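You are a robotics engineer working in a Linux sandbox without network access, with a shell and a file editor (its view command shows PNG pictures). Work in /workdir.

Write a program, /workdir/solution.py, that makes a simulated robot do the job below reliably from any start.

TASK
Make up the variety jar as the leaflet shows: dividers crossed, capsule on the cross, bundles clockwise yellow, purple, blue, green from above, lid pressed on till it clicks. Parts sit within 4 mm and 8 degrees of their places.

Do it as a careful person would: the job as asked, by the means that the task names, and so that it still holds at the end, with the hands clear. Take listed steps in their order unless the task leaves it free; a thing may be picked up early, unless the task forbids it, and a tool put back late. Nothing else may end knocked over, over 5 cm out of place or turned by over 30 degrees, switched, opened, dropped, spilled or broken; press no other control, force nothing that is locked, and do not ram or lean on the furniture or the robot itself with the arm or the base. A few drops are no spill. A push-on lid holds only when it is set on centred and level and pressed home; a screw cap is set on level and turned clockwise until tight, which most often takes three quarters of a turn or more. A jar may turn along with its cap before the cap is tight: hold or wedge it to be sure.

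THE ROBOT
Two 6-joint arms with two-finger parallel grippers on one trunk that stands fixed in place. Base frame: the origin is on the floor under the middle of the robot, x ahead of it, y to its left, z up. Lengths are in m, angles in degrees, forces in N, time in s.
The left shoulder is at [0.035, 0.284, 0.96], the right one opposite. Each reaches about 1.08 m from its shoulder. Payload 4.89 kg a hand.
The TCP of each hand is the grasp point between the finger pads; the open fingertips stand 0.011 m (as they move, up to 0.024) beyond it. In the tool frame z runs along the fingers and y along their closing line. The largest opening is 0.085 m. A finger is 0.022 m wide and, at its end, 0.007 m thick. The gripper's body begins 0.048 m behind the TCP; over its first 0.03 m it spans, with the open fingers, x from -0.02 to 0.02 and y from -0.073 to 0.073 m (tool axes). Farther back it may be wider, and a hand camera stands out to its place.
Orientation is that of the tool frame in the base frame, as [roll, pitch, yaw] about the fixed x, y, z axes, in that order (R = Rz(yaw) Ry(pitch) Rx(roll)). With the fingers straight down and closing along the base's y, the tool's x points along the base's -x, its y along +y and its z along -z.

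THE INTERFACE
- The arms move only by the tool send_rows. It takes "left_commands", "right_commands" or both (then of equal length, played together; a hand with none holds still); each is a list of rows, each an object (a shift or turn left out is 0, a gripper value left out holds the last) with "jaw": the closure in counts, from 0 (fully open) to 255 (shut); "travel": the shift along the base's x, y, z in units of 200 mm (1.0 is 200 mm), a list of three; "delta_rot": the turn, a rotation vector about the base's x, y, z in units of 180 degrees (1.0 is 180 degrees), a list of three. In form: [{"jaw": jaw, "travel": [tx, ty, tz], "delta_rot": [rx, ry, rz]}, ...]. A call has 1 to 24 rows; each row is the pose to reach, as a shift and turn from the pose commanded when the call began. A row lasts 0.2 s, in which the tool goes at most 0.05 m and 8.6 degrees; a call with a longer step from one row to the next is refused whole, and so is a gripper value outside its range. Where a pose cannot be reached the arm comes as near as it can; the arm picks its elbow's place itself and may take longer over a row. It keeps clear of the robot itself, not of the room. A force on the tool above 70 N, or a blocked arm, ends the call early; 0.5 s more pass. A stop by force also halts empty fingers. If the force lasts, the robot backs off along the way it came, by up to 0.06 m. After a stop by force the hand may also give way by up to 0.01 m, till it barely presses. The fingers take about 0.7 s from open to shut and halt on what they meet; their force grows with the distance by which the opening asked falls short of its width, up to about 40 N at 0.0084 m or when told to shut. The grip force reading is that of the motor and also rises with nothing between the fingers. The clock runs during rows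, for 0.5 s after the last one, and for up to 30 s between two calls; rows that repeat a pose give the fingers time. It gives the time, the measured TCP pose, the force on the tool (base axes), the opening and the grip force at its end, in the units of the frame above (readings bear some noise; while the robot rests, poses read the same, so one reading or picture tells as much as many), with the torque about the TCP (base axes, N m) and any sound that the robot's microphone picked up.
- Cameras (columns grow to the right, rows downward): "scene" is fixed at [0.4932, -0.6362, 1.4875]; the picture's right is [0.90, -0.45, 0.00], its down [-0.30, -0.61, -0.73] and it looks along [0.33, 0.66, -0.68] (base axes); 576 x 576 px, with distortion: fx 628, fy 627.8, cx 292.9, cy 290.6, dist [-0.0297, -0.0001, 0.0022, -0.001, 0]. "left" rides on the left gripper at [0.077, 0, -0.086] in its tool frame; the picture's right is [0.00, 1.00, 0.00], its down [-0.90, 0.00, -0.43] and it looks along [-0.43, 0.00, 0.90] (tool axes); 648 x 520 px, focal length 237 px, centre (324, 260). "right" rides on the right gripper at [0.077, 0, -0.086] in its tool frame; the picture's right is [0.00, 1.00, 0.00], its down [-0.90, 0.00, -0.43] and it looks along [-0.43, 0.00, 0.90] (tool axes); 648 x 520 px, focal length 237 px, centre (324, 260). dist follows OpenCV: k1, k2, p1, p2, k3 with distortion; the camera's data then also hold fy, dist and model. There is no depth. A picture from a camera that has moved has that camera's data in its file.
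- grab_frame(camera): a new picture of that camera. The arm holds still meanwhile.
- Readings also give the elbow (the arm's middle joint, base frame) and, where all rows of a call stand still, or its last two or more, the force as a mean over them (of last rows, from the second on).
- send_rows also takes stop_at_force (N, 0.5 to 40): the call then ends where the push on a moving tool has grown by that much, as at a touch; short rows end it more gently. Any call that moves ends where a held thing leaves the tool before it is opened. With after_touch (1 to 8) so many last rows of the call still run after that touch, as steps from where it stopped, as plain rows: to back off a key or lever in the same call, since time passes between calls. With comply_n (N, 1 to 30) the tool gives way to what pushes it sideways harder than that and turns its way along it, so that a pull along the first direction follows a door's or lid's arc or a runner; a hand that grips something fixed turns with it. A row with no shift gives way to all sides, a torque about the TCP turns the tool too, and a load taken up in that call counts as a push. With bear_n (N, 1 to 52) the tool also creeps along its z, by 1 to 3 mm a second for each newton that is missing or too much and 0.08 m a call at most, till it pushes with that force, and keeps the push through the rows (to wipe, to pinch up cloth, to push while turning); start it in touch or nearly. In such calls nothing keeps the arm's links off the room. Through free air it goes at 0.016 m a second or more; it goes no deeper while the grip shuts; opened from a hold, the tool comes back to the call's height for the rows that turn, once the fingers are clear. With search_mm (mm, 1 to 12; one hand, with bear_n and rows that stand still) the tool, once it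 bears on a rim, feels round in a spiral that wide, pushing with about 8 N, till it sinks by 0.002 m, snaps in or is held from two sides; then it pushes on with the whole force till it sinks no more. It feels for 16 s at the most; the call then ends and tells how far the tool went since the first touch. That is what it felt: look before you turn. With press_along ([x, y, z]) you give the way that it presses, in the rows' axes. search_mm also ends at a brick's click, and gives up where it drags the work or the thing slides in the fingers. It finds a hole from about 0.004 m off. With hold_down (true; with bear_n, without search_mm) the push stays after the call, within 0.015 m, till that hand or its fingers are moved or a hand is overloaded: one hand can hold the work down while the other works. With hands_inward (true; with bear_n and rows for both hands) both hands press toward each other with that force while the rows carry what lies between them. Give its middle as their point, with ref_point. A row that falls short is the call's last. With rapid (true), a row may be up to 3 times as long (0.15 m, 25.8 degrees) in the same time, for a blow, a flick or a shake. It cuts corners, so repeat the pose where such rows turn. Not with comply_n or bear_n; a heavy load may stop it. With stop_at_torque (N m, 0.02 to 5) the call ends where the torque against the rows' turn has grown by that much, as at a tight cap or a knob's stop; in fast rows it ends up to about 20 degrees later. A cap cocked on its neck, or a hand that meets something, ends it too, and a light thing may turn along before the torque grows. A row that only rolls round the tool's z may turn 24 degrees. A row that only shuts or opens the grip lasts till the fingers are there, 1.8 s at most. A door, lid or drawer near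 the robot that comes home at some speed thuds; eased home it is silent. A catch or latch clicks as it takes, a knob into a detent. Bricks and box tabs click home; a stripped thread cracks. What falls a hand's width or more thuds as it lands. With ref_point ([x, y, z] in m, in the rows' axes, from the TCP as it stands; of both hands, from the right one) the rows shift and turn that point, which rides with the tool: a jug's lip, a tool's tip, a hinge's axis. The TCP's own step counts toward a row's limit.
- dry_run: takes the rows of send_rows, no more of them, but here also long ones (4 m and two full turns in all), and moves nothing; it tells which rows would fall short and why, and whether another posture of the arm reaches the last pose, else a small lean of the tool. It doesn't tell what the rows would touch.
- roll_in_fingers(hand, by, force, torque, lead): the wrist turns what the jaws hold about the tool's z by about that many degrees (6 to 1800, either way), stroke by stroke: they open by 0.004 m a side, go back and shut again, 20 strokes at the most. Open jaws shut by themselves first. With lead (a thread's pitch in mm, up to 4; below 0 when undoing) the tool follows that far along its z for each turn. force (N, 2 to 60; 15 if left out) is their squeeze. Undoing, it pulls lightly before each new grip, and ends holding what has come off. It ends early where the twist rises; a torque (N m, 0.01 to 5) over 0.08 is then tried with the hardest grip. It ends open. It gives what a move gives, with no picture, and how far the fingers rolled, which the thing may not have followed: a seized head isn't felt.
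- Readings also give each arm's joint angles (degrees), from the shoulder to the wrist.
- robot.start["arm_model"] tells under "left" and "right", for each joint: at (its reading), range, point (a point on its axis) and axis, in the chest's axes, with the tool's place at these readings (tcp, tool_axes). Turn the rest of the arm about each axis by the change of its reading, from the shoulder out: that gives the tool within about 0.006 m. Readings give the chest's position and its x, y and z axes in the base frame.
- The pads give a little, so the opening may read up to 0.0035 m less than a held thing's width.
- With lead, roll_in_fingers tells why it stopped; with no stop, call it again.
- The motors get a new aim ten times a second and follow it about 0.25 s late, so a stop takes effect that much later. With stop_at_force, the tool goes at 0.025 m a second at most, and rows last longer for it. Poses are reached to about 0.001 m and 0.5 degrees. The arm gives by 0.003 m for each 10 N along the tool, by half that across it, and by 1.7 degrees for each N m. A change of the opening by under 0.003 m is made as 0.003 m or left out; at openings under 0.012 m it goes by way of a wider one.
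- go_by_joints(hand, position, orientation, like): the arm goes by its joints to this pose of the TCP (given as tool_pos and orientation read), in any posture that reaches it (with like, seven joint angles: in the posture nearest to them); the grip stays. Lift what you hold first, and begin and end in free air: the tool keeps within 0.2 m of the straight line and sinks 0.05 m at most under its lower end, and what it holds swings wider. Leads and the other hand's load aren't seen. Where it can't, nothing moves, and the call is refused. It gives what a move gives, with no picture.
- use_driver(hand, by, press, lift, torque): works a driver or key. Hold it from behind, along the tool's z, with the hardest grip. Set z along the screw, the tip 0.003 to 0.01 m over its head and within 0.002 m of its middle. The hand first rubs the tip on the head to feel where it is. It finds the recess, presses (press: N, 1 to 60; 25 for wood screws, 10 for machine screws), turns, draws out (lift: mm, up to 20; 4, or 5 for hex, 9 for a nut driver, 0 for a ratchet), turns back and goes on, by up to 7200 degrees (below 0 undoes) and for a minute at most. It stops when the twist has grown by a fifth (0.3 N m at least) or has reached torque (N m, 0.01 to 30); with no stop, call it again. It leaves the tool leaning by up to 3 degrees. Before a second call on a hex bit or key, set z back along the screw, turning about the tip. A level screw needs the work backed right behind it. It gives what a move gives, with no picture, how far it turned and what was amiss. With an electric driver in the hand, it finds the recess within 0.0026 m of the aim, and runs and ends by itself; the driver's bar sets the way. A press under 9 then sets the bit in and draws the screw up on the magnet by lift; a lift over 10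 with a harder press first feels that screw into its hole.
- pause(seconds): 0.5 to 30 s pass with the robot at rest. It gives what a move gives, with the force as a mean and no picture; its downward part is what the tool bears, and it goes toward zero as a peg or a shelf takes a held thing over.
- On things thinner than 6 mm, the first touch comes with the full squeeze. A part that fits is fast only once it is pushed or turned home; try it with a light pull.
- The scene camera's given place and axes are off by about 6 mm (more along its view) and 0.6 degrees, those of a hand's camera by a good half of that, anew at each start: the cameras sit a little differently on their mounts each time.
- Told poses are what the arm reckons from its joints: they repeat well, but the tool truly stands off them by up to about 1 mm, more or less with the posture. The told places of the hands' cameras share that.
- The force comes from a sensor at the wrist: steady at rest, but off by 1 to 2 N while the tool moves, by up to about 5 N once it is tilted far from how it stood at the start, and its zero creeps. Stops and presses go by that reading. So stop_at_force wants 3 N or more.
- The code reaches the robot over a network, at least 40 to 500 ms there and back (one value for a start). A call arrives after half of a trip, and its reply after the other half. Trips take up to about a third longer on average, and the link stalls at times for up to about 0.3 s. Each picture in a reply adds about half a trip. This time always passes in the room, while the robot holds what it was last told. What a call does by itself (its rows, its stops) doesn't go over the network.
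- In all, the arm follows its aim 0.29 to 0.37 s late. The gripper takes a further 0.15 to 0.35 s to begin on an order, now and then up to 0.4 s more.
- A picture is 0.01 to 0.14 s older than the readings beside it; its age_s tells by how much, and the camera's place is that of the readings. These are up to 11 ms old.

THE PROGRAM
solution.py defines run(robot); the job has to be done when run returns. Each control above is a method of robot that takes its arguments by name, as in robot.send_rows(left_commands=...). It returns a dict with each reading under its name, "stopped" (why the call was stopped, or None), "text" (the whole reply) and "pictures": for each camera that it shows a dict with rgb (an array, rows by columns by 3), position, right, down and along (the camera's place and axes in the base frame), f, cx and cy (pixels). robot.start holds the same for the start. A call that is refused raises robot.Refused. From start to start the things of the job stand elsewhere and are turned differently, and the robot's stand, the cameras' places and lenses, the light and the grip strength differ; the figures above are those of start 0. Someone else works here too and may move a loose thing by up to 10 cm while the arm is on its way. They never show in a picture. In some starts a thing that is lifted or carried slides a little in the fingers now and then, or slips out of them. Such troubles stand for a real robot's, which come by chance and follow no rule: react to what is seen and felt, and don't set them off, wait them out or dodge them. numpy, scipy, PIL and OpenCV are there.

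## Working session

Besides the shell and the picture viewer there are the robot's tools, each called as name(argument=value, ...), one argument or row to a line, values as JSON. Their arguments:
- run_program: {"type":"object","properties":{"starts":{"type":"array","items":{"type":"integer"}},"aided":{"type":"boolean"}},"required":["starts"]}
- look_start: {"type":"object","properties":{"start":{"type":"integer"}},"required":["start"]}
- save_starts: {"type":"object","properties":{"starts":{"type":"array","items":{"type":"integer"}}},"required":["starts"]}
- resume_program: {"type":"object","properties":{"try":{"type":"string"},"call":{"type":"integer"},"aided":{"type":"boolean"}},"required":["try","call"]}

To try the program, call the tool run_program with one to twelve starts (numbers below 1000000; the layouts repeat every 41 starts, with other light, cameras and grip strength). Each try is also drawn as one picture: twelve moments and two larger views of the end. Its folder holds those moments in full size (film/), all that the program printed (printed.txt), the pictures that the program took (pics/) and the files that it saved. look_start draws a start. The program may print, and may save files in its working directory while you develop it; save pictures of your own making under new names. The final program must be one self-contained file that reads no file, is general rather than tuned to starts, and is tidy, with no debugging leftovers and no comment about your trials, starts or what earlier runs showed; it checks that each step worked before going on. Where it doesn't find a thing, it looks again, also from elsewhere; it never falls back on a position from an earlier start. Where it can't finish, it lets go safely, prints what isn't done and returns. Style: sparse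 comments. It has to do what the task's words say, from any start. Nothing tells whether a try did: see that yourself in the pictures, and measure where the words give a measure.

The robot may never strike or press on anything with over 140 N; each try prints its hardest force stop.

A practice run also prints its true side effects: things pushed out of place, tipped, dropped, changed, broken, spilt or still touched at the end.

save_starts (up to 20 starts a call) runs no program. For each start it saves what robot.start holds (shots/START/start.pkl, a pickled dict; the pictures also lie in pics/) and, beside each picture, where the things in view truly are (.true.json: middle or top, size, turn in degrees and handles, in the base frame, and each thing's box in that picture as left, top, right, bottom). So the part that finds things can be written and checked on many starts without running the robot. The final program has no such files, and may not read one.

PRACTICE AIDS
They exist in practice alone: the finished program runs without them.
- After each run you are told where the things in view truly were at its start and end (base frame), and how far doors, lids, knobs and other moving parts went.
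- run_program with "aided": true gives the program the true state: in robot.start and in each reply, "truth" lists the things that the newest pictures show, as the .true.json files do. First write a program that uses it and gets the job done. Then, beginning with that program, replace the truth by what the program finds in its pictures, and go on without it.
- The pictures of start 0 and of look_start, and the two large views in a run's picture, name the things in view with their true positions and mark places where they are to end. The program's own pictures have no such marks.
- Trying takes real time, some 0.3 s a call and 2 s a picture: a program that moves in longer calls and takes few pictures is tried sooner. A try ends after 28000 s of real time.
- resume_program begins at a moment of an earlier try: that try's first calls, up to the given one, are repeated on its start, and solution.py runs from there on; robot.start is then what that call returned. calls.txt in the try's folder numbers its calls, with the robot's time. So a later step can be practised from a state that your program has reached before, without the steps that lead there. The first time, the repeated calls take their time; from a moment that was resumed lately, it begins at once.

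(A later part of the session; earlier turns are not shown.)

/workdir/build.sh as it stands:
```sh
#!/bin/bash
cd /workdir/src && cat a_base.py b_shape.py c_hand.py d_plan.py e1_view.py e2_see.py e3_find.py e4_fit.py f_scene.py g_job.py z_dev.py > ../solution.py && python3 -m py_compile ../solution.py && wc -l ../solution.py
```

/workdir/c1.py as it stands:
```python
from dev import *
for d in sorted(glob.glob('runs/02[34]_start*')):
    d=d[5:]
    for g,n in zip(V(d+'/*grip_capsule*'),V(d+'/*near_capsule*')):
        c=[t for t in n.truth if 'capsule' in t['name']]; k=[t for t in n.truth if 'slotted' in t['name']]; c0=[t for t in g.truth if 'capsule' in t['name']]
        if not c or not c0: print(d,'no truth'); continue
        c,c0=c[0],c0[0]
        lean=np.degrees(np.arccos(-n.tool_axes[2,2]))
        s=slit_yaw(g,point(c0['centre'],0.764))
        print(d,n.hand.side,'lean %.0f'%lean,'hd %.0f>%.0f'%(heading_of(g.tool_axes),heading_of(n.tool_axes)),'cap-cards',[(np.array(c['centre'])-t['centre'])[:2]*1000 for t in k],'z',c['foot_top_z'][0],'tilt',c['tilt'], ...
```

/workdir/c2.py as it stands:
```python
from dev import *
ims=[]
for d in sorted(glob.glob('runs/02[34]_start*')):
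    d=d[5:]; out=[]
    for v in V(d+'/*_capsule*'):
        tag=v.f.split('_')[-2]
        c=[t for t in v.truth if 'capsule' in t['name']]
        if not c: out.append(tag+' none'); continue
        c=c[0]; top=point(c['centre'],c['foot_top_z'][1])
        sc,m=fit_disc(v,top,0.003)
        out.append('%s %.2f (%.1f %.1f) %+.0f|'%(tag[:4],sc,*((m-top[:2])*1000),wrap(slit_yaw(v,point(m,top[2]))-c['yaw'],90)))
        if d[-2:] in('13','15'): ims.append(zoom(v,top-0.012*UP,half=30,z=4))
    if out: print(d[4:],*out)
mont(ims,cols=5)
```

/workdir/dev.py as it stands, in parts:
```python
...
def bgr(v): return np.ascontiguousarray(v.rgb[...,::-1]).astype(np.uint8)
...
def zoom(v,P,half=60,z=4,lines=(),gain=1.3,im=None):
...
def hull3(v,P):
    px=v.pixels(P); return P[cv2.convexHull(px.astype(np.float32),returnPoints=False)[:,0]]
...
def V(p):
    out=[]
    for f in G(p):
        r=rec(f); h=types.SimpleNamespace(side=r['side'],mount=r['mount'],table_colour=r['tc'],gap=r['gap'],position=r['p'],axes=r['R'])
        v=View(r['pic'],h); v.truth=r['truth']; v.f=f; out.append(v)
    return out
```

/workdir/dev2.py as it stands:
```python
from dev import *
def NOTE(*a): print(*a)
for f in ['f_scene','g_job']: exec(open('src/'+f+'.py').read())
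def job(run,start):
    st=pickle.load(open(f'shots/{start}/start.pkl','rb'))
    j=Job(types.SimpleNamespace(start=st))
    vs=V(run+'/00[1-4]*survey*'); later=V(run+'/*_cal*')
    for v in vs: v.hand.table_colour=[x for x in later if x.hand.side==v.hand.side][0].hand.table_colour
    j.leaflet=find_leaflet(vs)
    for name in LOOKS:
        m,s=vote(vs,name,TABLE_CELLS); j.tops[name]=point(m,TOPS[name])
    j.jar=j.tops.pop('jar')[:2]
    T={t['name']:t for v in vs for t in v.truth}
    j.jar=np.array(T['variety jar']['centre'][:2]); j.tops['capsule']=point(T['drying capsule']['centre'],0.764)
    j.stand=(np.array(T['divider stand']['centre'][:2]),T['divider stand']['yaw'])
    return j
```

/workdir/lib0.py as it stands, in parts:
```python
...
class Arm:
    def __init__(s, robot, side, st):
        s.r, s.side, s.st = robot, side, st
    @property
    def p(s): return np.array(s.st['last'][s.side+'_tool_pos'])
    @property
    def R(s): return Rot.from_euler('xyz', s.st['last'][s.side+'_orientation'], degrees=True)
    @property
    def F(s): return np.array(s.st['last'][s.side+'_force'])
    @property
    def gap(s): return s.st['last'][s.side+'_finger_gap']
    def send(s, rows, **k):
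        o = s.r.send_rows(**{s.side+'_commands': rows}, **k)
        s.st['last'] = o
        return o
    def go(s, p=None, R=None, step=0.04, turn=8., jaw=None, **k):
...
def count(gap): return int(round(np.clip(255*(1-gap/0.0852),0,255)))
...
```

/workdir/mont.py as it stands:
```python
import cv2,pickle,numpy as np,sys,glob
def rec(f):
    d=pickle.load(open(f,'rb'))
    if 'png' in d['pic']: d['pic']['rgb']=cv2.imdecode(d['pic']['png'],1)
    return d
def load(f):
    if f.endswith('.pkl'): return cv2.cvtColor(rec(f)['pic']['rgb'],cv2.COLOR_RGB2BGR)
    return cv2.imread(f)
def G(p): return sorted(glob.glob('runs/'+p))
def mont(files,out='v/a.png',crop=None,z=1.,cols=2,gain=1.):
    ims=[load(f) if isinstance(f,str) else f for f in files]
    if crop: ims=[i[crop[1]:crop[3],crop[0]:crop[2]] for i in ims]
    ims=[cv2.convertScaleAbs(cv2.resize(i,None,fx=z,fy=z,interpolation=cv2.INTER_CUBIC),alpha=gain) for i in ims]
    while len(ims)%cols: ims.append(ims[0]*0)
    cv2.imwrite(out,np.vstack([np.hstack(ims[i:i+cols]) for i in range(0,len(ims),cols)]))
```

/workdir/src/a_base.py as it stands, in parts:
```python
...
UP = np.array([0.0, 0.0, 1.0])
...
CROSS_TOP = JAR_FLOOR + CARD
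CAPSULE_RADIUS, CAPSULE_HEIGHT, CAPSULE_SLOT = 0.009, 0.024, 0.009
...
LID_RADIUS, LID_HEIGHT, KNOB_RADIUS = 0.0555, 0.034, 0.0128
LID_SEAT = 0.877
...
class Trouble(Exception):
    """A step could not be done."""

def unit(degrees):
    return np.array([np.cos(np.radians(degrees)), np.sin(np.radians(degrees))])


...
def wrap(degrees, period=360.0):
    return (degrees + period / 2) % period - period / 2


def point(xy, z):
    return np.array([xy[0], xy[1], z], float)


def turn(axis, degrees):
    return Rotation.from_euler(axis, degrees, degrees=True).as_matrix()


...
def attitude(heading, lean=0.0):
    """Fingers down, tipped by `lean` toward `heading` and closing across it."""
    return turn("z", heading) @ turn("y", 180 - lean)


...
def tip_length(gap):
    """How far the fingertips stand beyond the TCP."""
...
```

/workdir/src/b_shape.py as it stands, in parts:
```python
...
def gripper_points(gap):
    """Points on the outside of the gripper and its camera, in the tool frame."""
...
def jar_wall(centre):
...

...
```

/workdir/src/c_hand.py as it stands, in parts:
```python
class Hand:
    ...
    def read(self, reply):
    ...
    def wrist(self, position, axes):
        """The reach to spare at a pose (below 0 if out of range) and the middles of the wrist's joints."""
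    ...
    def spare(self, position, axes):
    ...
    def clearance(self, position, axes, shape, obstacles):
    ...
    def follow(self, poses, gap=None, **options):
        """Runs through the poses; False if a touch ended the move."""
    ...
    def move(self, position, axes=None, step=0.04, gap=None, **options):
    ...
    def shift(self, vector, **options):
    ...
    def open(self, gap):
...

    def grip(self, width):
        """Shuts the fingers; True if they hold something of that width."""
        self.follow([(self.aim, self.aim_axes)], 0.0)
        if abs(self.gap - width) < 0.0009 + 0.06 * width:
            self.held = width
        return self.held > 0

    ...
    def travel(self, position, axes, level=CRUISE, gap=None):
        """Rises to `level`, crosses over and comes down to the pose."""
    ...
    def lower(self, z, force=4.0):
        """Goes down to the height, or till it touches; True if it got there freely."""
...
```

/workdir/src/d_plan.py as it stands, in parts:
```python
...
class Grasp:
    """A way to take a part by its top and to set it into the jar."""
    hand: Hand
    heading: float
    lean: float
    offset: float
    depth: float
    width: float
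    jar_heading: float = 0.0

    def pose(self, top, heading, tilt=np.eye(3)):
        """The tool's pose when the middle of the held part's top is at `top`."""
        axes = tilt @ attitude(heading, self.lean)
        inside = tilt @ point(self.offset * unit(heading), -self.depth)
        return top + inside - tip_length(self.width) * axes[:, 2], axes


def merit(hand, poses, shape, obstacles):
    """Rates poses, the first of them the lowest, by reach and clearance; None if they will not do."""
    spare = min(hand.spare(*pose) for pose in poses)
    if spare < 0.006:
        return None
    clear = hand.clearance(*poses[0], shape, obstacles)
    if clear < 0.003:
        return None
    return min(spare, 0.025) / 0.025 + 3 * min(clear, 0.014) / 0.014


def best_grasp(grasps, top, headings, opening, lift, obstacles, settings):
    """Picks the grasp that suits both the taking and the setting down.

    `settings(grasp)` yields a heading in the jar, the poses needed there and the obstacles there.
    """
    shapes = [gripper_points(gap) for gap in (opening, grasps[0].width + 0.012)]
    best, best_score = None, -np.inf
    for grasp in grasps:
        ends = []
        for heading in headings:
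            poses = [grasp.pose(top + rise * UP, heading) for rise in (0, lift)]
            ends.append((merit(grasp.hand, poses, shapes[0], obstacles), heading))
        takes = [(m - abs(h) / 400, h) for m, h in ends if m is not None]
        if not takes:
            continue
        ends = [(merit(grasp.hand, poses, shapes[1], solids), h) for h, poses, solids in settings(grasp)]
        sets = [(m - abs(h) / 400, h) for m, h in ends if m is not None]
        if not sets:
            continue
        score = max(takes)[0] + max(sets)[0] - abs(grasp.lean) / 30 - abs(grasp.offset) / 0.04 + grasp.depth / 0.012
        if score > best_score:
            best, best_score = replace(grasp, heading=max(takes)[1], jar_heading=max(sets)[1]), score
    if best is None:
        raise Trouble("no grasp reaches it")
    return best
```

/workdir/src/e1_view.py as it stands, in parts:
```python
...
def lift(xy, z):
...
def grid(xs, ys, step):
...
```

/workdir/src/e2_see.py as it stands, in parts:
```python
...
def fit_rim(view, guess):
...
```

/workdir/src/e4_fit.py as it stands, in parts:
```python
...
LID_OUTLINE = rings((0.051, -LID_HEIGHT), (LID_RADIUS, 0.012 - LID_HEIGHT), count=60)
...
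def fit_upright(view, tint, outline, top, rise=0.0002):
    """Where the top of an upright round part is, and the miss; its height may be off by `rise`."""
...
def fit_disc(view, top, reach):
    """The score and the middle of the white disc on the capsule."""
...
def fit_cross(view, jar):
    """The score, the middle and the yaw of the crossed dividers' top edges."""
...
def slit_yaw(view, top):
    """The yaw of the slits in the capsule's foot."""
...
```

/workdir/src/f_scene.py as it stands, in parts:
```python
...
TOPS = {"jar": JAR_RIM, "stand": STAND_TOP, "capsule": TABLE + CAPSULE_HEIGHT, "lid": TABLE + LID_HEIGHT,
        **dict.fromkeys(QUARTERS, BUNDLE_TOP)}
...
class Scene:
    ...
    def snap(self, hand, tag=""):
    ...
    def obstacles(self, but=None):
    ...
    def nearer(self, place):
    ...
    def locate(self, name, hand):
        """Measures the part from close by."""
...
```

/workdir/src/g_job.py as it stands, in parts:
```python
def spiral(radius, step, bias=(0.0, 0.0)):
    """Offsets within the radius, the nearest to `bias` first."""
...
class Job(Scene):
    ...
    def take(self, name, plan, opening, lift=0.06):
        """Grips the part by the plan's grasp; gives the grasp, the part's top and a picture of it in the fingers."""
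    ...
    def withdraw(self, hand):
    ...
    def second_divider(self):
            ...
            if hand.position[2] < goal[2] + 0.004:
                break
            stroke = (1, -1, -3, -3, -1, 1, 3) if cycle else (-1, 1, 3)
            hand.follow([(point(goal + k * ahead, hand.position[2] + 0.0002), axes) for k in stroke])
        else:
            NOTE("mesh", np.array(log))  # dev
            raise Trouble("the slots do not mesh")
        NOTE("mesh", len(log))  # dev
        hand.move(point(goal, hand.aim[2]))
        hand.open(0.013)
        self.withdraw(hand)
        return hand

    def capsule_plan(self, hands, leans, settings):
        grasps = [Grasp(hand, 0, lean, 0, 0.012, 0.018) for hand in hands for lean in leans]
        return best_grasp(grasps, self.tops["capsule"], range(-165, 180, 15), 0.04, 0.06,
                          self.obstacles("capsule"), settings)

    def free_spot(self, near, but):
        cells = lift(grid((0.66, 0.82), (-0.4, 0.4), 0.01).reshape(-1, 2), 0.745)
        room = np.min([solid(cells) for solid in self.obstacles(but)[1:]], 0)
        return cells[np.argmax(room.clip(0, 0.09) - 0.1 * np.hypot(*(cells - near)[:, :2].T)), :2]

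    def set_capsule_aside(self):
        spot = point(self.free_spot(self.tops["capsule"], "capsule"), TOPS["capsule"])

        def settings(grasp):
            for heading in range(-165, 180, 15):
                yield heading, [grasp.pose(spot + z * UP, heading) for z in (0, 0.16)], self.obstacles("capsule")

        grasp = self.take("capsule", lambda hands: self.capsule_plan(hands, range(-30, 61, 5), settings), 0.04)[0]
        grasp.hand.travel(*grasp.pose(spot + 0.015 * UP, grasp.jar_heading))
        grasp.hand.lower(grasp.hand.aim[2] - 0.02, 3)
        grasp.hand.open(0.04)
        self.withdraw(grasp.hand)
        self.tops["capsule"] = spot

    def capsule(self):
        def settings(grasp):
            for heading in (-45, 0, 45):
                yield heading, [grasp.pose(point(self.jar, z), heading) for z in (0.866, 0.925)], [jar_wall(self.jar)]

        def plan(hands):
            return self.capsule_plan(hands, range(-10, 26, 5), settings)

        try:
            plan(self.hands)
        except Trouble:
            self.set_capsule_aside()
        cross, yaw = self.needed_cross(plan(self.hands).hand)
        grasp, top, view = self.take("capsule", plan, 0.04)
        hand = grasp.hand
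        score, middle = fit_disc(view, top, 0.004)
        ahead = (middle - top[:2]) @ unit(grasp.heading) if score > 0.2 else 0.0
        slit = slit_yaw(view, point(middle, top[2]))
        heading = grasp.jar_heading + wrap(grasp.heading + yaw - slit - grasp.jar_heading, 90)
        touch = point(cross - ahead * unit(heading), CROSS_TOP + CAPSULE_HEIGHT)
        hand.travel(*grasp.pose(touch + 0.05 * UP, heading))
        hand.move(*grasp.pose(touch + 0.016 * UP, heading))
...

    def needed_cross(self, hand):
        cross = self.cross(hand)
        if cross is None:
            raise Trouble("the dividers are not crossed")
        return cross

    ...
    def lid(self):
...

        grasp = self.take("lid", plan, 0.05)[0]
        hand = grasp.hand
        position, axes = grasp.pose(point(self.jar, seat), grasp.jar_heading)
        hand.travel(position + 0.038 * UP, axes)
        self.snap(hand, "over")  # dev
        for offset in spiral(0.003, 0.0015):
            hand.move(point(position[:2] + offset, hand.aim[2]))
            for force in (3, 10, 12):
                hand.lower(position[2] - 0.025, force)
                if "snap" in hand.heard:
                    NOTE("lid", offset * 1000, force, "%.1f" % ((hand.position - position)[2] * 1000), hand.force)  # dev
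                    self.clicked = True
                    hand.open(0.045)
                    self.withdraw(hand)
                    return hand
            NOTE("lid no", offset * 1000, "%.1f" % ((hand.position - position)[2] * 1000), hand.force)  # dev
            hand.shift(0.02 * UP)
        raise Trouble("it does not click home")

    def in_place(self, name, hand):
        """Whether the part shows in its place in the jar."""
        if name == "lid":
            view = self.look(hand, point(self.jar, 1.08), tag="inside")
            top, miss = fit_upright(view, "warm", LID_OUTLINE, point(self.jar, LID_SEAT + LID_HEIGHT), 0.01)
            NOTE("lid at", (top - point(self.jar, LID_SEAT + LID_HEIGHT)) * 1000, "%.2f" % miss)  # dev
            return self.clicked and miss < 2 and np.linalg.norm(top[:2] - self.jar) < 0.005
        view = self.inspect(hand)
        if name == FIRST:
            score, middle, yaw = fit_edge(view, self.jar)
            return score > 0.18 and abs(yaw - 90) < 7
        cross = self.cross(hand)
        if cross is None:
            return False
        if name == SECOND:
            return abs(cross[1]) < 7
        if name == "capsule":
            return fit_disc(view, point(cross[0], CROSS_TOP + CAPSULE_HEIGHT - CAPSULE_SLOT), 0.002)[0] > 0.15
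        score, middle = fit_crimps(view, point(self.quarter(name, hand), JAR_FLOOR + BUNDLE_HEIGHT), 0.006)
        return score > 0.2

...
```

run_program(
  starts=[7,9,14,19],
  aided=true,
)

```text
start 7: the program ran to its end; ended at 450 s after 237 calls; force stops 0; side effects: none; picture: runs/027_start7/film.png
truly, at the start (base frame, m): slotted divider middle [0.644, 0.191, 0.798], turned -81.0 degrees; slotted divider middle [0.703, 0.201, 0.798], turned -81.0 degrees; drying capsule middle [0.822, 0.018, 0.752], turned 58.0 degrees; small bundle middle [0.758, -0.349, 0.799], turned -137.0 degrees; small bundle middle [0.73, -0.225, 0.799], turned -125.0 degrees; small bundle middle [0.682, -0.301, 0.799], turned -113.0 degrees; small bundle middle [0.806, -0.273, 0.799], turned -101.0 degrees; knobbed copper lid middle [0.936, 0.346, 0.757], turned 93.0 degrees; bundle tray middle [0.744, -0.287, 0.748], turned -122.0 degrees; variety jar middle [0.775, -0.07, 0.817], turned -90.0 degrees; divider stand middle [0.674, 0.196, 0.755], turned -81.0 degrees
truly, at the end (base frame, m): slotted divider middle [0.778, -0.07, 0.8], turned 89.0 degrees; slotted divider middle [0.778, -0.07, 0.8], turned -1.0 degrees; small bundle middle [0.756, -0.046, 0.805], turned -149.0 degrees; small bundle middle [0.756, -0.092, 0.805], turned -122.0 degrees; small bundle middle [0.799, -0.091, 0.805], turned -114.0 degrees; knobbed copper lid middle [0.776, -0.07, 0.894], turned 101.0 degrees
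mesh 3; peck 0 ahead 0.0 slide 1 sunk 10.3;    ! left stopped in row 6 (left hand): the held thing left the tool; the commanded pose is now the measured one [0.914 0.298 0.96 ] 0.0 t 374.4
   heard thud 374.4
lid: it slipped out of the fingers
lid [0. 0.] 10 0.2 [ 0.2 -0.2 -0.9]; lid at [-0.168  0.352  1.711] 0.49;

start 9: the program ran to its end; ended at 483 s after 251 calls; force stops 0; side effects: none; picture: runs/027_start9/film.png
truly, at the start (base frame, m): slotted divider middle [0.905, 0.154, 0.798], turned -79.0 degrees; slotted divider middle [0.964, 0.165, 0.798], turned -79.0 degrees; drying capsule middle [0.819, 0.252, 0.752], turned 138.0 degrees; small bundle middle [0.95, -0.41, 0.799], turned -97.0 degrees; small bundle middle [0.849, -0.334, 0.799], turned -85.0 degrees; small bundle middle [0.861, -0.423, 0.799], turned -73.0 degrees; small bundle middle [0.938, -0.321, 0.799], turned -61.0 degrees; knobbed copper lid middle [0.967, 0.442, 0.757], turned -169.0 degrees; divider stand middle [0.934, 0.159, 0.755], turned -79.0 degrees; variety jar middle [0.875, -0.02, 0.817], turned -90.0 degrees; bundle tray middle [0.899, -0.372, 0.748], turned -82.0 degrees
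truly, at the end (base frame, m): slotted divider middle [0.877, -0.019, 0.8], turned -90.0 degrees; slotted divider middle [0.878, -0.019, 0.8], turned 0.0 degrees; small bundle middle [0.854, 0.004, 0.805], turned -77.0 degrees; small bundle middle [0.854, -0.042, 0.805], turned -80.0 degrees; small bundle middle [0.899, -0.041, 0.805], turned -62.0 degrees; knobbed copper lid middle [0.877, -0.02, 0.894], turned -169.0 degrees
   ! left stopped in row 3 (left hand): the held thing left the tool; the commanded pose is now the measured one [0.956 0.164 0.892] 0.0 t 161.1
slot-down divider: it slipped out of the fingers
mesh 5; peck 2 ahead -0.1 slide 0 sunk 9.5; lid [0. 0.] 10 -0.7 [-0.7 -0.1 -0.1]; lid at [-0.172 -0.226  1.441] 0.34;

start 14: the program ran to its end; ended at 441 s after 254 calls; force stops 0; side effects: none; picture: runs/027_start14/film.png
truly, at the start (base frame, m): slotted divider middle [0.825, 0.218, 0.798], turned -114.0 degrees; slotted divider middle [0.88, 0.194, 0.798], turned -114.0 degrees; drying capsule middle [0.735, 0.057, 0.752], turned 149.0 degrees; small bundle middle [0.796, -0.379, 0.799], turned -119.0 degrees; small bundle middle [0.731, -0.27, 0.799], turned -107.0 degrees; small bundle middle [0.709, -0.357, 0.799], turned -95.0 degrees; small bundle middle [0.818, -0.292, 0.799], turned -83.0 degrees; knobbed copper lid middle [0.804, 0.395, 0.757], turned -125.0 degrees; bundle tray middle [0.764, -0.325, 0.748], turned -104.0 degrees; divider stand middle [0.852, 0.206, 0.755], turned -114.0 degrees; variety jar middle [0.825, -0.02, 0.817], turned -90.0 degrees
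truly, at the end (base frame, m): slotted divider middle [0.828, -0.021, 0.8], turned -92.0 degrees; slotted divider middle [0.828, -0.021, 0.8], turned 177.0 degrees; small bundle middle [0.806, 0.002, 0.805], turned -125.0 degrees; small bundle middle [0.804, -0.043, 0.805], turned -105.0 degrees; small bundle middle [0.848, -0.044, 0.805], turned -82.0 degrees; knobbed copper lid middle [0.827, -0.021, 0.894], turned -125.0 degrees
mesh 5; peck 14 ahead 0.1 slide 2 sunk 10.8; lid [0. 0.] 10 0.9 [ 0.2  0.4 -1.2]; lid at [-0.226 -0.336 -0.525] 0.20;

start 19: the program ran to its end; ended at 174 s after 96 calls; force stops 0; side effects: none; picture: runs/027_start19/film.png
truly, at the start (base frame, m): slotted divider middle [0.832, 0.372, 0.798], turned -111.0 degrees; slotted divider middle [0.888, 0.351, 0.798], turned -111.0 degrees; drying capsule middle [0.914, 0.074, 0.752], turned 32.0 degrees; small bundle middle [0.935, -0.319, 0.799], turned -73.0 degrees; small bundle middle [0.811, -0.291, 0.799], turned -61.0 degrees; small bundle middle [0.859, -0.367, 0.799], turned -49.0 degrees; small bundle middle [0.887, -0.243, 0.799], turned -37.0 degrees; knobbed copper lid middle [0.694, 0.284, 0.757], turned 155.0 degrees; divider stand middle [0.86, 0.361, 0.755], turned -111.0 degrees; variety jar middle [0.825, 0.08, 0.817], turned -90.0 degrees
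truly, at the end (base frame, m): slotted divider middle [0.827, 0.079, 0.8], turned -90.0 degrees; slotted divider middle [0.827, 0.079, 0.8], turned 180.0 degrees; drying capsule middle [0.914, 0.074, 0.752], turned 32.0 degrees; small bundle middle [0.935, -0.319, 0.799], turned -73.0 degrees; small bundle middle [0.811, -0.291, 0.799], turned -61.0 degrees; small bundle middle [0.859, -0.367, 0.799], turned -49.0 degrees; small bundle middle [0.887, -0.243, 0.799], turned -37.0 degrees; knobbed copper lid middle [0.694, 0.284, 0.757], turned 155.0 degrees
mesh 5; capsule: no grasp reaches it
capsule: no grasp reaches it
capsule: no grasp reaches it
capsule: no grasp reaches it
capsule: no grasp reaches it
capsule: no grasp reaches it
Stopped (gave up). Not done: capsule, purple, blue, green, yellow, lid
```

```bash
cd /workdir && cat > c3.py <<'EOF'
from dev import *
for d in sorted(glob.glob('runs/02[347]_start*')):
    d=d[5:]; out=[]; last=None; j0=None
    for f in G(d+'/*.pkl'):
        r=pickle.load(open(f,'rb')); c=[t for t in r['truth'] if 'variety' in t['name']]
        if not c: continue
        c=np.array(c[0]['centre'][:2])*1000
        if j0 is None: j0=last=c
        if (abs(c-last)>.5).any(): out.append('%s(%.0f %.0f)'%(f.split('/')[-1][:-4].replace('left_','').replace('right_',''),*(c-j0))); last=c
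    print(d,*out)
EOF
python3 c3.py
```

```text
023_start0 023_inside(0 1) 029_inside(1 0)
023_start2
023_start3 030_inside(2 0) 068_inside(-1 0)
023_start4 024_inside(0 -1) 030_inside(1 -1)
023_start5 030_inside(2 0) 072_inside(2 1)
023_start6 028_inside(2 0)
024_start10 024_inside(0 -1) 030_inside(2 -1)
024_start11 031_inside(1 0)
024_start12 028_inside(2 0)
024_start13 032_inside(1 0) 038_survey(1 1) 079_inside(1 0)
024_start14 029_stand(1 -1) 036_stand(2 0)
024_start15 043_inside(2 0) 081_inside(2 -1)
024_start16 023_inside(0 1) 029_inside(1 1)
024_start17 031_inside(0 1) 037_inside(1 1) 075_inside(1 0)
024_start18 024_inside(0 -1) 030_inside(0 0) 068_inside(0 -1)
024_start7 024_inside(0 1)
024_start8 030_inside(1 0) 068_inside(1 1)
024_start9 029_inside(0 1) 035_stand(2 0) 050_stand(-1 1)
027_start14 023_inside(0 -1) 029_inside(2 -1)
027_start19 030_inside(1 0)
027_start7 030_inside(2 0) 077_inside(1 0)
027_start9 029_inside(0 1) 042_inside(2 0)
```

```bash
cd /workdir && sed -i 's/        hand.move(point(goal, hand.aim\[2\]))/        hand.move(point(goal - 1.5 * ahead, hand.aim[2]))/' src/g_job.py && cat > c4.py <<'EOF'
from dev2 import *
import time
for run,st in (('024_start11',11),('027_start19',19)):
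  j=job(run,st); print(j.tops['capsule'],j.jar,j.leaflet,j.stand)
  solids=j.obstacles('capsule'); t0=time.time()
  shape=gripper_points(0.027); out=[]
  for h in j.hands:
    for lean in range(-20,66,10):
      for roll in range(-30,31,10):
        for hd in range(-170,181,10):
          R=attitude(hd,lean)@turn('x',roll)
          for off in (-0.006,0,0.006):
            p=j.tops['capsule']+point(off*unit(hd),-0.009)-tip_length(0.018)*R[:,2]
            sp=min(h.spare(p,R),h.spare(p+0.04*UP,R))
            if sp>0.004:
                pts,jt=p+shape@R.T,h.wrist(p,R)[1]
                c=[(s(pts).min(),s(jt).min()-0.06) for s in solids]
                out.append((float(round(np.min(c)*1000,1)),h.side,lean,roll,hd,off,round(sp*1000),np.unravel_index(np.argmin(c),np.shape(c))))
  print(time.time()-t0)
  for r in (0,10,20,30):
    for o in sorted([o for o in out if abs(o[3])==r],reverse=True)[:3]: print(o[:-1],list(map(int,o[-1])))
EOF
python3 c4.py
```

```text
[ 0.88 -0.02  0.76] [ 0.78 -0.02] (array([ 1.01, -0.11]), array([0.94, 0.17])) (array([0.84, 0.21]), -78.0)
16.623015642166138
(8.2, 'right', 50, 0, 110, -0.006, 7) [2, 0]
(6.3, 'right', 40, 0, 110, -0.006, 12) [2, 0]
(5.1, 'right', 50, 0, 110, 0, 8) [2, 0]
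(10.9, 'right', 20, 10, 140, -0.006, 7) [2, 0]
(8.5, 'right', 30, 10, 130, -0.006, 11) [2, 0]
(8.3, 'right', 50, 10, 120, -0.006, 18) [2, 0]
(13.1, 'right', 10, 20, 170, -0.006, 18) [1, 0]
(13.0, 'right', 20, 20, 150, -0.006, 27) [0, 0]
(12.5, 'left', 20, -20, -150, -0.006, 13) [2, 0]
(13.1, 'right', 0, -30, 20, 0.006, 9) [0, 0]
(12.1, 'right', 0, -30, 20, 0, 15) [2, 0]
(11.4, 'right', 10, 30, 170, -0.006, 44) [0, 0]
[0.91 0.07 0.76] [0.82 0.08] (array([1.04, 0.02]), array([1.1 , 0.31])) (array([0.86, 0.36]), -111.0)
13.568487405776978
(-8.0, 'left', 50, 0, -100, -0.006, 23) [2, 0]
(-8.0, 'left', 30, 0, -100, -0.006, 21) [2, 0]
(-8.4, 'left', 40, 0, -100, -0.006, 24) [2, 0]
(-6.2, 'left', 40, -10, -120, -0.006, 6) [2, 0]
(-6.5, 'left', 30, -10, -120, -0.006, 18) [2, 0]
(-6.9, 'left', 20, -10, -130, -0.006, 9) [2, 0]
(-4.0, 'left', 20, -20, -150, -0.006, 8) [2, 0]
(-6.6, 'left', 10, 20, -30, 0.006, 21) [1, 0]
(-6.6, 'left', -10, -20, 150, -0.006, 21) [1, 0]
(1.3, 'left', 10, 30, -30, 0.006, 7) [1, 0]
(1.3, 'left', -10, -30, 150, -0.006, 7) [1, 0]
(0.1, 'left', 10, 30, -20, 0.006, 32) [1, 0]
```

```bash
cd /workdir && cat > c4.py <<'EOF'
from dev2 import *
from multiprocessing import Pool
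j=job('027_start19',19)
shape=gripper_points(0.028)
def f(a):
  jar,r,ang=a
  j.jar=np.array(jar); j.leaflet=(np.array([jar[0]+0.23,-0.1]),np.array([jar[0]+0.23,0.2])); j.stand=None; j.tops={}
  cap=point(j.jar+r*unit(ang),0.764)
  solids=j.obstacles('capsule'); best={}
  for h in j.hands:
    for lean in range(-20,61,10):
      for roll in range(-45,46,15):
        for hd in range(-165,181,15):
          R=attitude(hd,lean)@turn('x',roll)
          off=0.006*np.sign(unit(hd)@unit(ang))
          p=cap+point(off*unit(hd),-0.009)-tip_length(0.018)*R[:,2]
          sp=min(h.spare(p,R),h.spare(p+0.04*UP,R))
          if sp>0.004:
                c=h.clearance(p,R,shape,solids)
                best[abs(roll)]=max(best.get(abs(roll),(-99,)),(round(float(c)*1000),h.side[0],lean,roll,hd))
  return a,[best.get(k) for k in (0,15,30,45)]
A=[((x,y),r,ang) for x,y in ((0.775,0.03),(0.825,0.08),(0.875,-0.02)) for r in (0.086,0.1,0.12) for ang in (0,30)]
with Pool(os.cpu_count()) as P:
    for o in P.map(f,A): print(*o[0],*o[1])
EOF
nproc; time python3 c4.py
```

```text
2
(0.775, 0.03) 0.086 0 (-6, 'l', 10, 0, -135) (-1, 'l', 0, 15, -30) (2, 'r', 0, -30, 15) (6, 'l', -10, 45, -15)
(0.775, 0.03) 0.086 30 (4, 'l', 20, 0, -135) (8, 'l', 30, -15, -150) (8, 'l', 30, -30, -165) (6, 'l', 20, -45, -165)
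(0.775, 0.03) 0.1 0 (1, 'r', 50, 0, 105) (9, 'l', 20, -15, -150) (10, 'r', 20, 30, 165) (9, 'r', 0, -45, 15)
(0.775, 0.03) 0.1 30 (18, 'l', 20, 0, -135) (16, 'l', 10, -15, -165) (13, 'l', 0, -30, -165) (9, 'l', 0, 45, 15)
(0.775, 0.03) 0.12 0 (16, 'l', 40, 0, -105) (16, 'r', 10, -15, 30) (13, 'l', 0, 30, -15) (9, 'r', 0, 45, 165)
(0.775, 0.03) 0.12 30 (22, 'l', 10, 0, -120) (18, 'l', 0, 15, -15) (13, 'l', 0, 30, 15) (9, 'l', 0, 45, 30)
(0.825, 0.08) 0.086 0 (-7, 'l', 50, 0, -105) (-7, 'l', 30, -15, -135) (2, 'l', 0, 30, -15) (5, 'l', -10, 45, 0)
(0.825, 0.08) 0.086 30 (-2, 'l', 50, 0, -105) (7, 'l', 20, -15, -150) (7, 'l', -20, 30, 15) (6, 'l', -10, 45, 15)
(0.825, 0.08) 0.1 0 (-6, 'r', 50, 0, 90) (1, 'l', 50, -15, -120) (8, 'l', 10, 30, -15) (7, 'r', 10, 45, 165)
(0.825, 0.08) 0.1 30 (11, 'l', 50, 0, -105) (16, 'l', 10, -15, -165) (11, 'l', 10, -30, -150) (9, 'l', 0, 45, 15)
(0.825, 0.08) 0.12 0 (9, 'l', 50, 0, -90) (13, 'l', 30, -15, -120) (11, 'l', 10, 30, -15) (9, 'r', 0, 45, 165)
(0.825, 0.08) 0.12 30 (21, 'l', 10, 0, -105) (18, 'l', 0, -15, -165) (13, 'l', 0, 30, 15) (9, 'l', 0, 45, 30)
(0.875, -0.02) 0.086 0 (-17, 'r', 60, 0, 90) (-12, 'r', 40, 15, 105) (-9, 'r', 40, -30, 45) (1, 'r', 10, -45, 0)
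(0.875, -0.02) 0.086 30 (-6, 'l', 50, 0, -90) (-4, 'l', 50, 15, -75) (6, 'l', 10, -30, -150) (6, 'l', 10, -45, -165)
(0.875, -0.02) 0.1 0 (-12, 'r', 60, 0, 75) (-3, 'r', 40, 15, 105) (-5, 'r', 50, 30, 120) (6, 'r', 10, -45, 0)
(0.875, -0.02) 0.1 30 (6, 'l', 50, 0, -90) (6, 'l', 50, -15, -105) (13, 'l', 0, -30, -165) (9, 'l', 0, 45, 15)
(0.875, -0.02) 0.12 0 (-2, 'r', 50, 0, 75) (-7, 'r', 50, 15, 90) (4, 'r', 30, 30, 120) (7, 'r', 10, 45, 150)
(0.875, -0.02) 0.12 30 (16, 'l', 40, 0, -75) (15, 'l', 20, -15, -105) (13, 'l', 0, -30, -150) (9, 'l', 0, 45, 30)
real	0m54.669s
user	1m28.040s
sys	0m4.029s
```

```bash
cd /workdir && sed -i "s/02\[34\]/027/" c1.py c2.py && python3 c1.py && python3 c2.py 2>&1 | head -3; python3 - <<'EOF'
from dev import *
for d in ['027_start14','024_start15','027_start9','024_start10','024_start18','023_start6']:
    n=V(d+'/*near_capsule*')[0]; ins=[v for v in V(d+'/*inside*') if v.f<n.f][-1]
    jar=fit_rim(ins,np.array([t for t in ins.truth if 'variety' in t['name']][0]['centre'][:2]))
    print(d,ins.hand.side,fit_cross(ins,jar)[1]*1000,fit_cross(ins,jar)[2],jar*1000,[(t['name'][:4],t['centre'][:2],t['yaw'],t['tilt']) for t in n.truth if t['name'][:4] in('slot','dryi','vari')])
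EOF
```

```text
027_start14 left lean 5 hd 0>27 cap-cards [array([2., 0.]), array([2., 0.])] z 0.865 tilt 0 0 dyaw -4.0 slit err 10 cardtilt [1, 0]
027_start7 left lean 15 hd -120>1 cap-cards [array([1., 0.]), array([1., 0.])] z 0.866 tilt 0 0 dyaw 0.0 slit err 4 cardtilt [1, 0]
027_start9 left lean 10 hd 0>-47 cap-cards [array([0., 0.]), array([0., 0.])] z 0.867 tilt 0 0 dyaw 4.0 slit err 7 cardtilt [0, 0]
start14 top 0.26 (-0.3 -1.2) -0| pre 0.28 (-0.4 -0.7) +4| pre 0.29 (-0.3 -0.6) +3| grip 0.26 (-0.2 -0.8) +4| near 0.27 (-1.2 -0.9) +3|
start7 top 0.26 (-0.1 0.9) -1| pre 0.25 (0.0 0.7) +0| pre 0.24 (0.1 1.0) +1| grip 0.16 (0.0 1.0) +1| near 0.18 (0.6 0.3) -0|
start9 top 0.27 (0.1 0.3) +2| pre 0.31 (0.8 -0.2) -0| pre 0.31 (0.9 -0.3) +0| grip 0.23 (0.8 -0.9) -2| near 0.21 (0.8 -1.3) -1|
027_start14 left [828.98 -20.8 ] 0.0 [826.88 -21.4 ] [('slot', [0.828, -0.02], -90.0, 1), ('slot', [0.828, -0.02], -180.0, 180), ('dryi', [0.83, -0.02], 176.0, 0), ('vari', [0.827, -0.021], -90.0, 0)]
024_start15 left [777.49 127.75] 0.0 [776.29 128.05] [('slot', [0.777, 0.129], -90.0, 1), ('slot', [0.777, 0.129], 180.0, 180), ('dryi', [0.779, 0.129], -93.0, 0), ('vari', [0.777, 0.13], -90.0, 0)]
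027_start9 left [878.43 -19.64] -1.0 [877.53 -20.24] [('slot', [0.878, -0.019], -93.0, 0), ('slot', [0.878, -0.019], -1.0, 180), ('dryi', [0.878, -0.019], 91.0, 0), ('vari', [0.877, -0.02], -88.0, 0)]
024_start10 left [777.83  79.04] -1.0 [776.63  78.74] [('slot', [0.778, 0.079], 90.0, 1), ('slot', [0.777, 0.079], 0.0, 180), ('dryi', [0.778, 0.079], -93.0, 0), ('vari', [0.777, 0.079], -91.0, 0)]
024_start18 left [825.26  78.03] 0.0 [825.26  79.23] [('slot', [0.825, 0.079], 90.0, 0), ('slot', [0.825, 0.079], 0.0, 180), ('dryi', [0.826, 0.079], 87.0, 0), ('vari', [0.825, 0.08], -90.0, 0)]
023_start6 left [777.96 130.3 ] 0.0 [777.66 130.3 ] [('slot', [0.777, 0.13], 90.0, 1), ('slot', [0.776, 0.13], 0.0, 180), ('dryi', [0.778, 0.13], 90.0, 0), ('vari', [0.777, 0.13], -90.0, 0)]
```

```bash
cd /workdir && python3 - <<'EOF'
from dev import *
ims=[]
for d in ['027_start14','024_start15','027_start7','024_start10','024_start18','023_start6']:
    n=V(d+'/*near_capsule*')[0]
    c=[t for t in n.truth if 'slot' in t['name']][0]
    ims.append(zoom(n,point(c['centre'],0.851),half=100,z=2))
mont(ims,cols=3)
EOF
```

```text
(no output)
```

View /workdir/v/a.png

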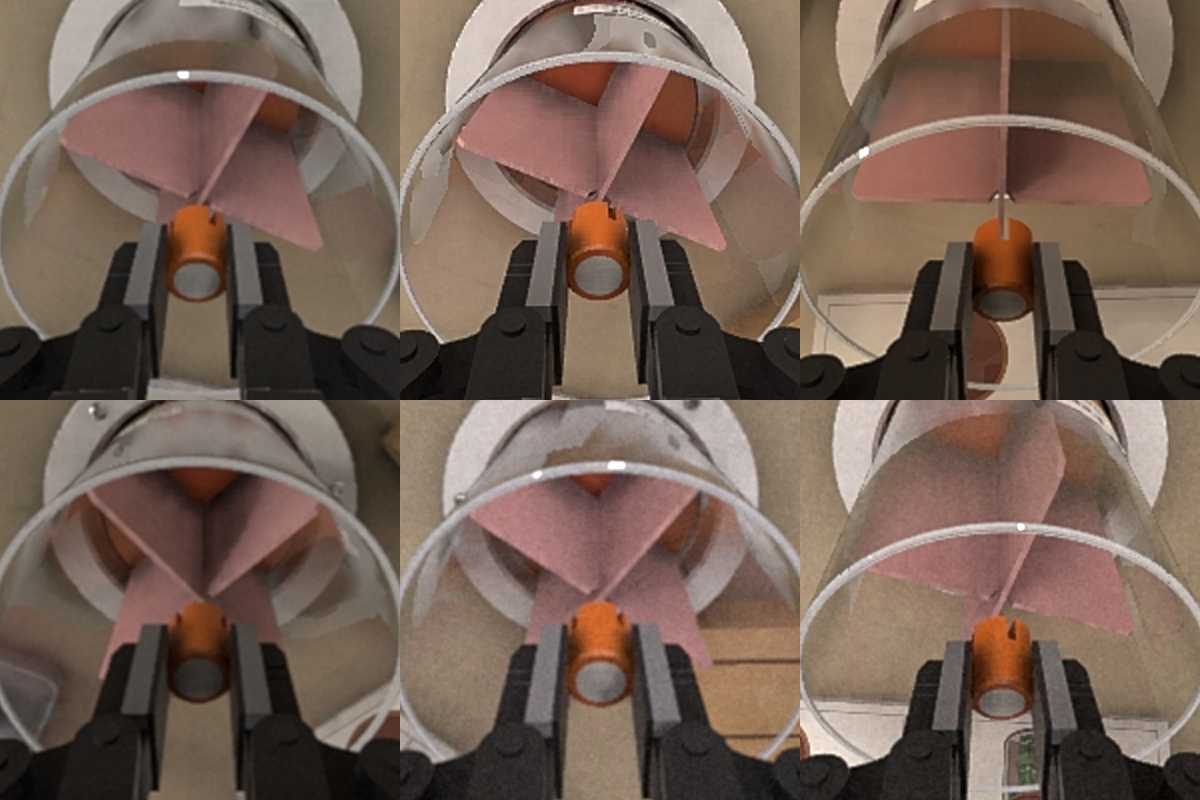

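```bash
cd /workdir && cat > c5.py <<'EOF'
from dev import *
ims=[]
for d in sorted(glob.glob('runs/02[347]_start*')):
    d=d[5:]
    gs=V(d+'/*grip_lid*')
    if not gs: continue
    g=gs[-1]; v=[v for v in V(d+'/*over*') if v.f>g.f][0]
    T=lambda v,k:[t for t in v.truth if k in t['name']][0]
    l,j=T(v,'copper lid'),T(v,'variety'); top=point(l['centre'],l['foot_top_z'][1])
    seen,miss=fit_upright(v,'warm',LID_OUTLINE,point(j['centre'],0.949),0.005)
    l0=T(g,'copper lid'); t0=point(l0['centre'],0.774); s0,m0=fit_upright(g,'warm',LID_OUTLINE,t0)
    print(d,'lean %.0f'%np.degrees(np.arccos(-v.tool_axes[2,2])),'lid-jar',(top-point(j['centre'],0.949))*1000,'tilt',l['tilt'],l0['tilt'],'err',(seen-top)*1000,'%.2f'%miss,'grip err',(s0-t0)[:2]*1000,'%.2f'%m0)
    if d[-2:] in('t3','t7','t9'): ims.append(zoom(v,top-0.02*UP,half=150,z=1.5,lines=[hull3(v,seen+LID_OUTLINE)]) if 0 else bgr(v)[60:440,124:524])
mont(ims,cols=3)
EOF
python3 c5.py
```

```text
023_start0 lean 0 lid-jar [0. 1. 0.] tilt 0 0 err [0.63 0.18 0.16] 0.29 grip err [-0.18  0.95] 0.18
023_start2 lean 0 lid-jar [0. 0. 0.] tilt 0 0 err [ 0.05  0.12 -0.85] 0.66 grip err [0.36 0.75] 0.49
023_start3 lean 0 lid-jar [0. 0. 0.] tilt 0 0 err [-0.64 -0.41  0.35] 0.28 grip err [ 0.58 -0.78] 0.21
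023_start4 lean 0 lid-jar [0. 0. 0.] tilt 0 0 err [-1.86  2.96  5.44] 0.92 grip err [-0.09 -0.06] 0.18
023_start5 lean 0 lid-jar [1. 1. 0.] tilt 0 0 err [-0.52  0.01  0.12] 0.49 grip err [-0.1   0.35] 0.18
023_start6 lean 0 lid-jar [0. 0. 0.] tilt 0 0 err [ 0.82  0.19 -0.07] 0.30 grip err [0.2  0.55] 0.15
024_start10 lean 0 lid-jar [0. 0. 0.] tilt 0 0 err [-1.47  0.54  3.8 ] 1.16 grip err [ 0.38 -0.43] 0.34
024_start12 lean 0 lid-jar [0. 0. 0.] tilt 0 0 err [-0.6   0.31 -0.84] 0.49 grip err [-0.66  0.01] 0.16
024_start13 lean 0 lid-jar [-1. -1. -1.] tilt 0 0 err [ 0.51 -0.09  0.85] 0.23 grip err [0.17 0.32] 0.17
024_start15 lean 0 lid-jar [ 0. -1.  0.] tilt 0 0 err [-0.88 -0.98  0.75] 0.53 grip err [ 0.24 -1.13] 0.18
024_start16 lean 0 lid-jar [ 0. -1.  1.] tilt 0 0 err [-0.53  0.3  -0.98] 0.55 grip err [ 0.39 -0.4 ] 0.17
024_start17 lean 0 lid-jar [ 0. -1.  1.] tilt 0 0 err [-3.01  2.17  4.23] 1.03 grip err [ 0.28 -0.69] 0.18
024_start18 lean 0 lid-jar [1. 0. 0.] tilt 0 0 err [-3.37  1.45  4.86] 1.32 grip err [ 0.2  -0.59] 0.18
024_start8 lean 0 lid-jar [0. 1. 0.] tilt 0 0 err [0.11 0.72 0.18] 0.38 grip err [0.35 0.67] 0.27
027_start14 lean 5 lid-jar [ 0.  0. -1.] tilt 0 0 err [ 0.42 -0.95  0.47] 0.27 grip err [ 0.62 -0.57] 0.16
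027_start7 lean 0 lid-jar [0. 0. 0.] tilt 0 0 err [-0.32  0.57 -0.23] 0.71 grip err [-0.32  0.32] 0.21
027_start9 lean 15 lid-jar [-1.  1.  1.] tilt 0 0 err [-0.78  0.53  1.51] 0.86 grip err [1.97 0.02] 0.35
```

View /workdir/v/a.png

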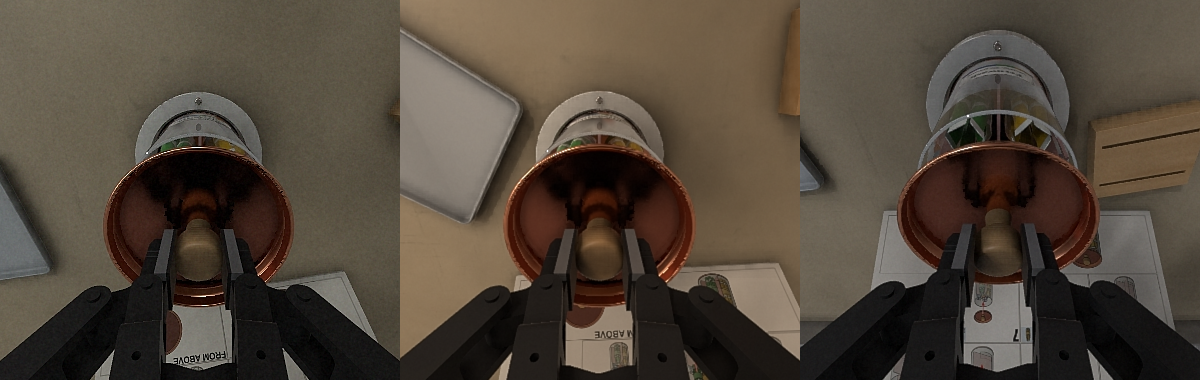

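```bash
cd /workdir && python3 - <<'EOF'
def sub(p,a,b,n=1):
    s=open(p).read(); assert s.count(a)>=1,(p,a); open(p,'w').write(s.replace(a,b) if n==0 else s.replace(a,b,n))
p='src/d_plan.py'
sub(p,'''    width: float
    jar_heading: float = 0.0
''','''    width: float
    roll: float = 0.0
    jar_heading: float = 0.0
''')
sub(p,"axes = tilt @ attitude(heading, self.lean)",'axes = tilt @ attitude(heading, self.lean) @ turn("x", self.roll)')
sub(p,"- abs(grasp.lean) / 30 - abs(grasp.offset) / 0.04 + grasp.depth / 0.012","+ grasp.soundness")
sub(p,'''    def pose(self''','''    @property
    def soundness(self):
        return self.depth / 0.012 - abs(self.lean) / 30 - abs(self.roll) / 15 - abs(self.offset) / (0.015 + 12 * 0.002 * (self.width < 0.003))

    def pose(self''')
sub(p,"abs(self.offset) / (0.015 + 12 * 0.002 * (self.width < 0.003))","abs(self.offset) / 0.03")
sub(p,"if clear < 0.003:","if clear < 0.002:")
p='src/c_hand.py'
sub(p,'''    def grip(self, width):
        """Shuts the fingers; True if they hold something of that width."""
        self.follow([(self.aim, self.aim_axes)], 0.0)
        if abs(self.gap - width) < 0.0009 + 0.06 * width:
''','''    def grip(self, width):
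        """Shuts the fingers; True if they hold something of about that width."""
        self.follow([(self.aim, self.aim_axes)], 0.0)
        if 0.94 * width - 0.0009 < self.gap < 1.4 * width + 0.0005:
''')
p='src/g_job.py'
s=open(p).read()
a=s.index("    def capsule_plan("); b=s.index("    def needed_cross(")
s=s[:a]+'''    def free_spot(self, near, but):
        cells = lift(grid((0.66, 0.82), (-0.4, 0.4), 0.01).reshape(-1, 2), 0.745)
        room = np.min([solid(cells) for solid in self.obstacles(but)[1:]], 0)
        return cells[np.argmax(room.clip(0, 0.09) - 0.1 * np.hypot(*(cells - near)[:, :2].T)), :2]

    def set_capsule_aside(self):
        """Takes it at a slant out of a cramped place and stands it in the open."""
        spot = point(self.free_spot(self.tops["capsule"], "capsule"), TOPS["capsule"])
        headings, solids = range(-165, 180, 15), self.obstacles("capsule")

        def pose(grasp, heading, rise):
            return replace(grasp, roll=grasp.roll / 2).pose(spot + rise * UP, heading)

        def settings(grasp):
            return ((heading, [pose(grasp, heading, rise) for rise in (0, 0.16)], solids) for heading in headings)

        def plan(hands):
            grasps = [Grasp(hand, 0, lean, offset, 0.0095, 0.018, roll) for hand in hands for lean in range(-20, 61, 10)
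                      for offset in (-0.006, 0, 0.006) for roll in (0, 15, -15, 25, -25, 33, -33)]
            return best_grasp(grasps, self.tops["capsule"], headings, 0.03, 0.06, solids, settings)

        grasp = self.take("capsule", plan, 0.03)[0]
        NOTE(grasp.hand.side, grasp.heading, grasp.lean, grasp.roll, grasp.offset, grasp.hand.gap)  # dev
        grasp.hand.travel(*pose(grasp, grasp.jar_heading, 0.015))
        grasp.hand.lower(grasp.hand.aim[2] - 0.022, 3)
        grasp.hand.open(0.034)
        self.withdraw(grasp.hand)
        self.tops["capsule"] = spot

    def capsule(self):
        def settings(grasp):
            for heading in (-45, 0, 45):
                yield heading, [grasp.pose(point(self.jar, z), heading) for z in (0.866, 0.925)], [jar_wall(self.jar)]

        def plan(hands):
            grasps = [Grasp(hand, 0, lean, 0, 0.012, 0.018) for hand in hands for lean in range(-10, 26, 5)]
            return best_grasp(grasps, self.tops["capsule"], range(-165, 180, 15), 0.036, 0.06,
                              self.obstacles("capsule"), settings)

        try:
            self.locate("capsule", self.nearer(self.tops["capsule"]))
            plan(self.hands)
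        except OutOfReach:
            self.set_capsule_aside()
        grasp, top, view = self.take("capsule", plan, 0.032)
        hand = grasp.hand
        cross, yaw = self.needed_cross(hand)
        heading = grasp.jar_heading + wrap(grasp.heading + yaw - slit_yaw(view, top) - grasp.jar_heading, 90)
        resting = point(cross, CROSS_TOP + CAPSULE_HEIGHT)
        hand.travel(*grasp.pose(resting + 0.05 * UP, heading))
        for twist in (0, 4, -4):
            hand.move(*grasp.pose(resting + 0.016 * UP, heading))
            view = self.snap(hand, "near_capsule")
            sights = {slide: fit_disc(view, resting + (0.016 - slide) * UP, 0.001)
                      for slide in np.arange(-0.004, 0.0111, 0.001)}
            slide = max(sights, key=lambda slide: sights[slide][0])
            heading += wrap(yaw - slit_yaw(view, point(sights[slide][1], resting[2] + 0.016 - slide)), 90)
            for offset in spiral(0.0025, 0.0011):
                position, axes = grasp.pose(resting + point(offset, slide), heading + twist)
                hand.move(position + 0.0025 * UP, axes)
                hand.lower(position[2] - CAPSULE_SLOT - 0.002, 4)
                if hand.position[2] < position[2] - 0.006:
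                    NOTE("peck", twist, offset * 1000, "slide %.0f sunk %.1f" % (slide * 1000, (position[2] - hand.position[2]) * 1000))  # dev
                    hand.open(0.028)
                    self.withdraw(hand)
                    return hand
                hand.shift(0.0025 * UP)
        raise Trouble("it does not slip onto the cross")

'''+s[b:]
s=s.replace("for force in (3, 10, 12):","for force in (3, 12, 22):")
s=s.replace('''                hand.lower(position[2] - 0.025, force)
''','''                hand.lower(position[2] - 0.025, force)
                if force == 3: NOTE("%.1f" % ((hand.position - position)[2] * 1000))  # dev
''')
s=s.replace('''NOTE("lid", offset * 1000, force, "%.1f" % ((hand.position - position)[2] * 1000), hand.force)''','''NOTE("lid", offset * 1000, force, "%.1f" % ((hand.position - position)[2] * 1000))''')
s=s.replace('''            NOTE("lid at", (top - point(self.jar, LID_SEAT + LID_HEIGHT)) * 1000, "%.2f" % miss)  # dev
''','')
open(p,'w').write(s)
sub('src/a_base.py','''def unit(''','''class OutOfReach(Trouble):
    """No grasp will do."""


def unit(''')
sub('src/d_plan.py','raise Trouble("no grasp reaches it")','raise OutOfReach("no grasp reaches it")')
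EOF
./build.sh; grep -n "" runs/027_start19/calls.txt | tail -4;  grep -n "" runs/024_start11/calls.txt | tail -4
```

```text
1257 ../solution.py
93:93 165.9 s send_rows
94:94 168.1 s send_rows
95:95 170.2 s send_rows
96:96 174.4 s send_rows
92:92 159.5 s send_rows
93:93 161.9 s send_rows
94:94 164.2 s send_rows
95:95 168.1 s send_rows
```

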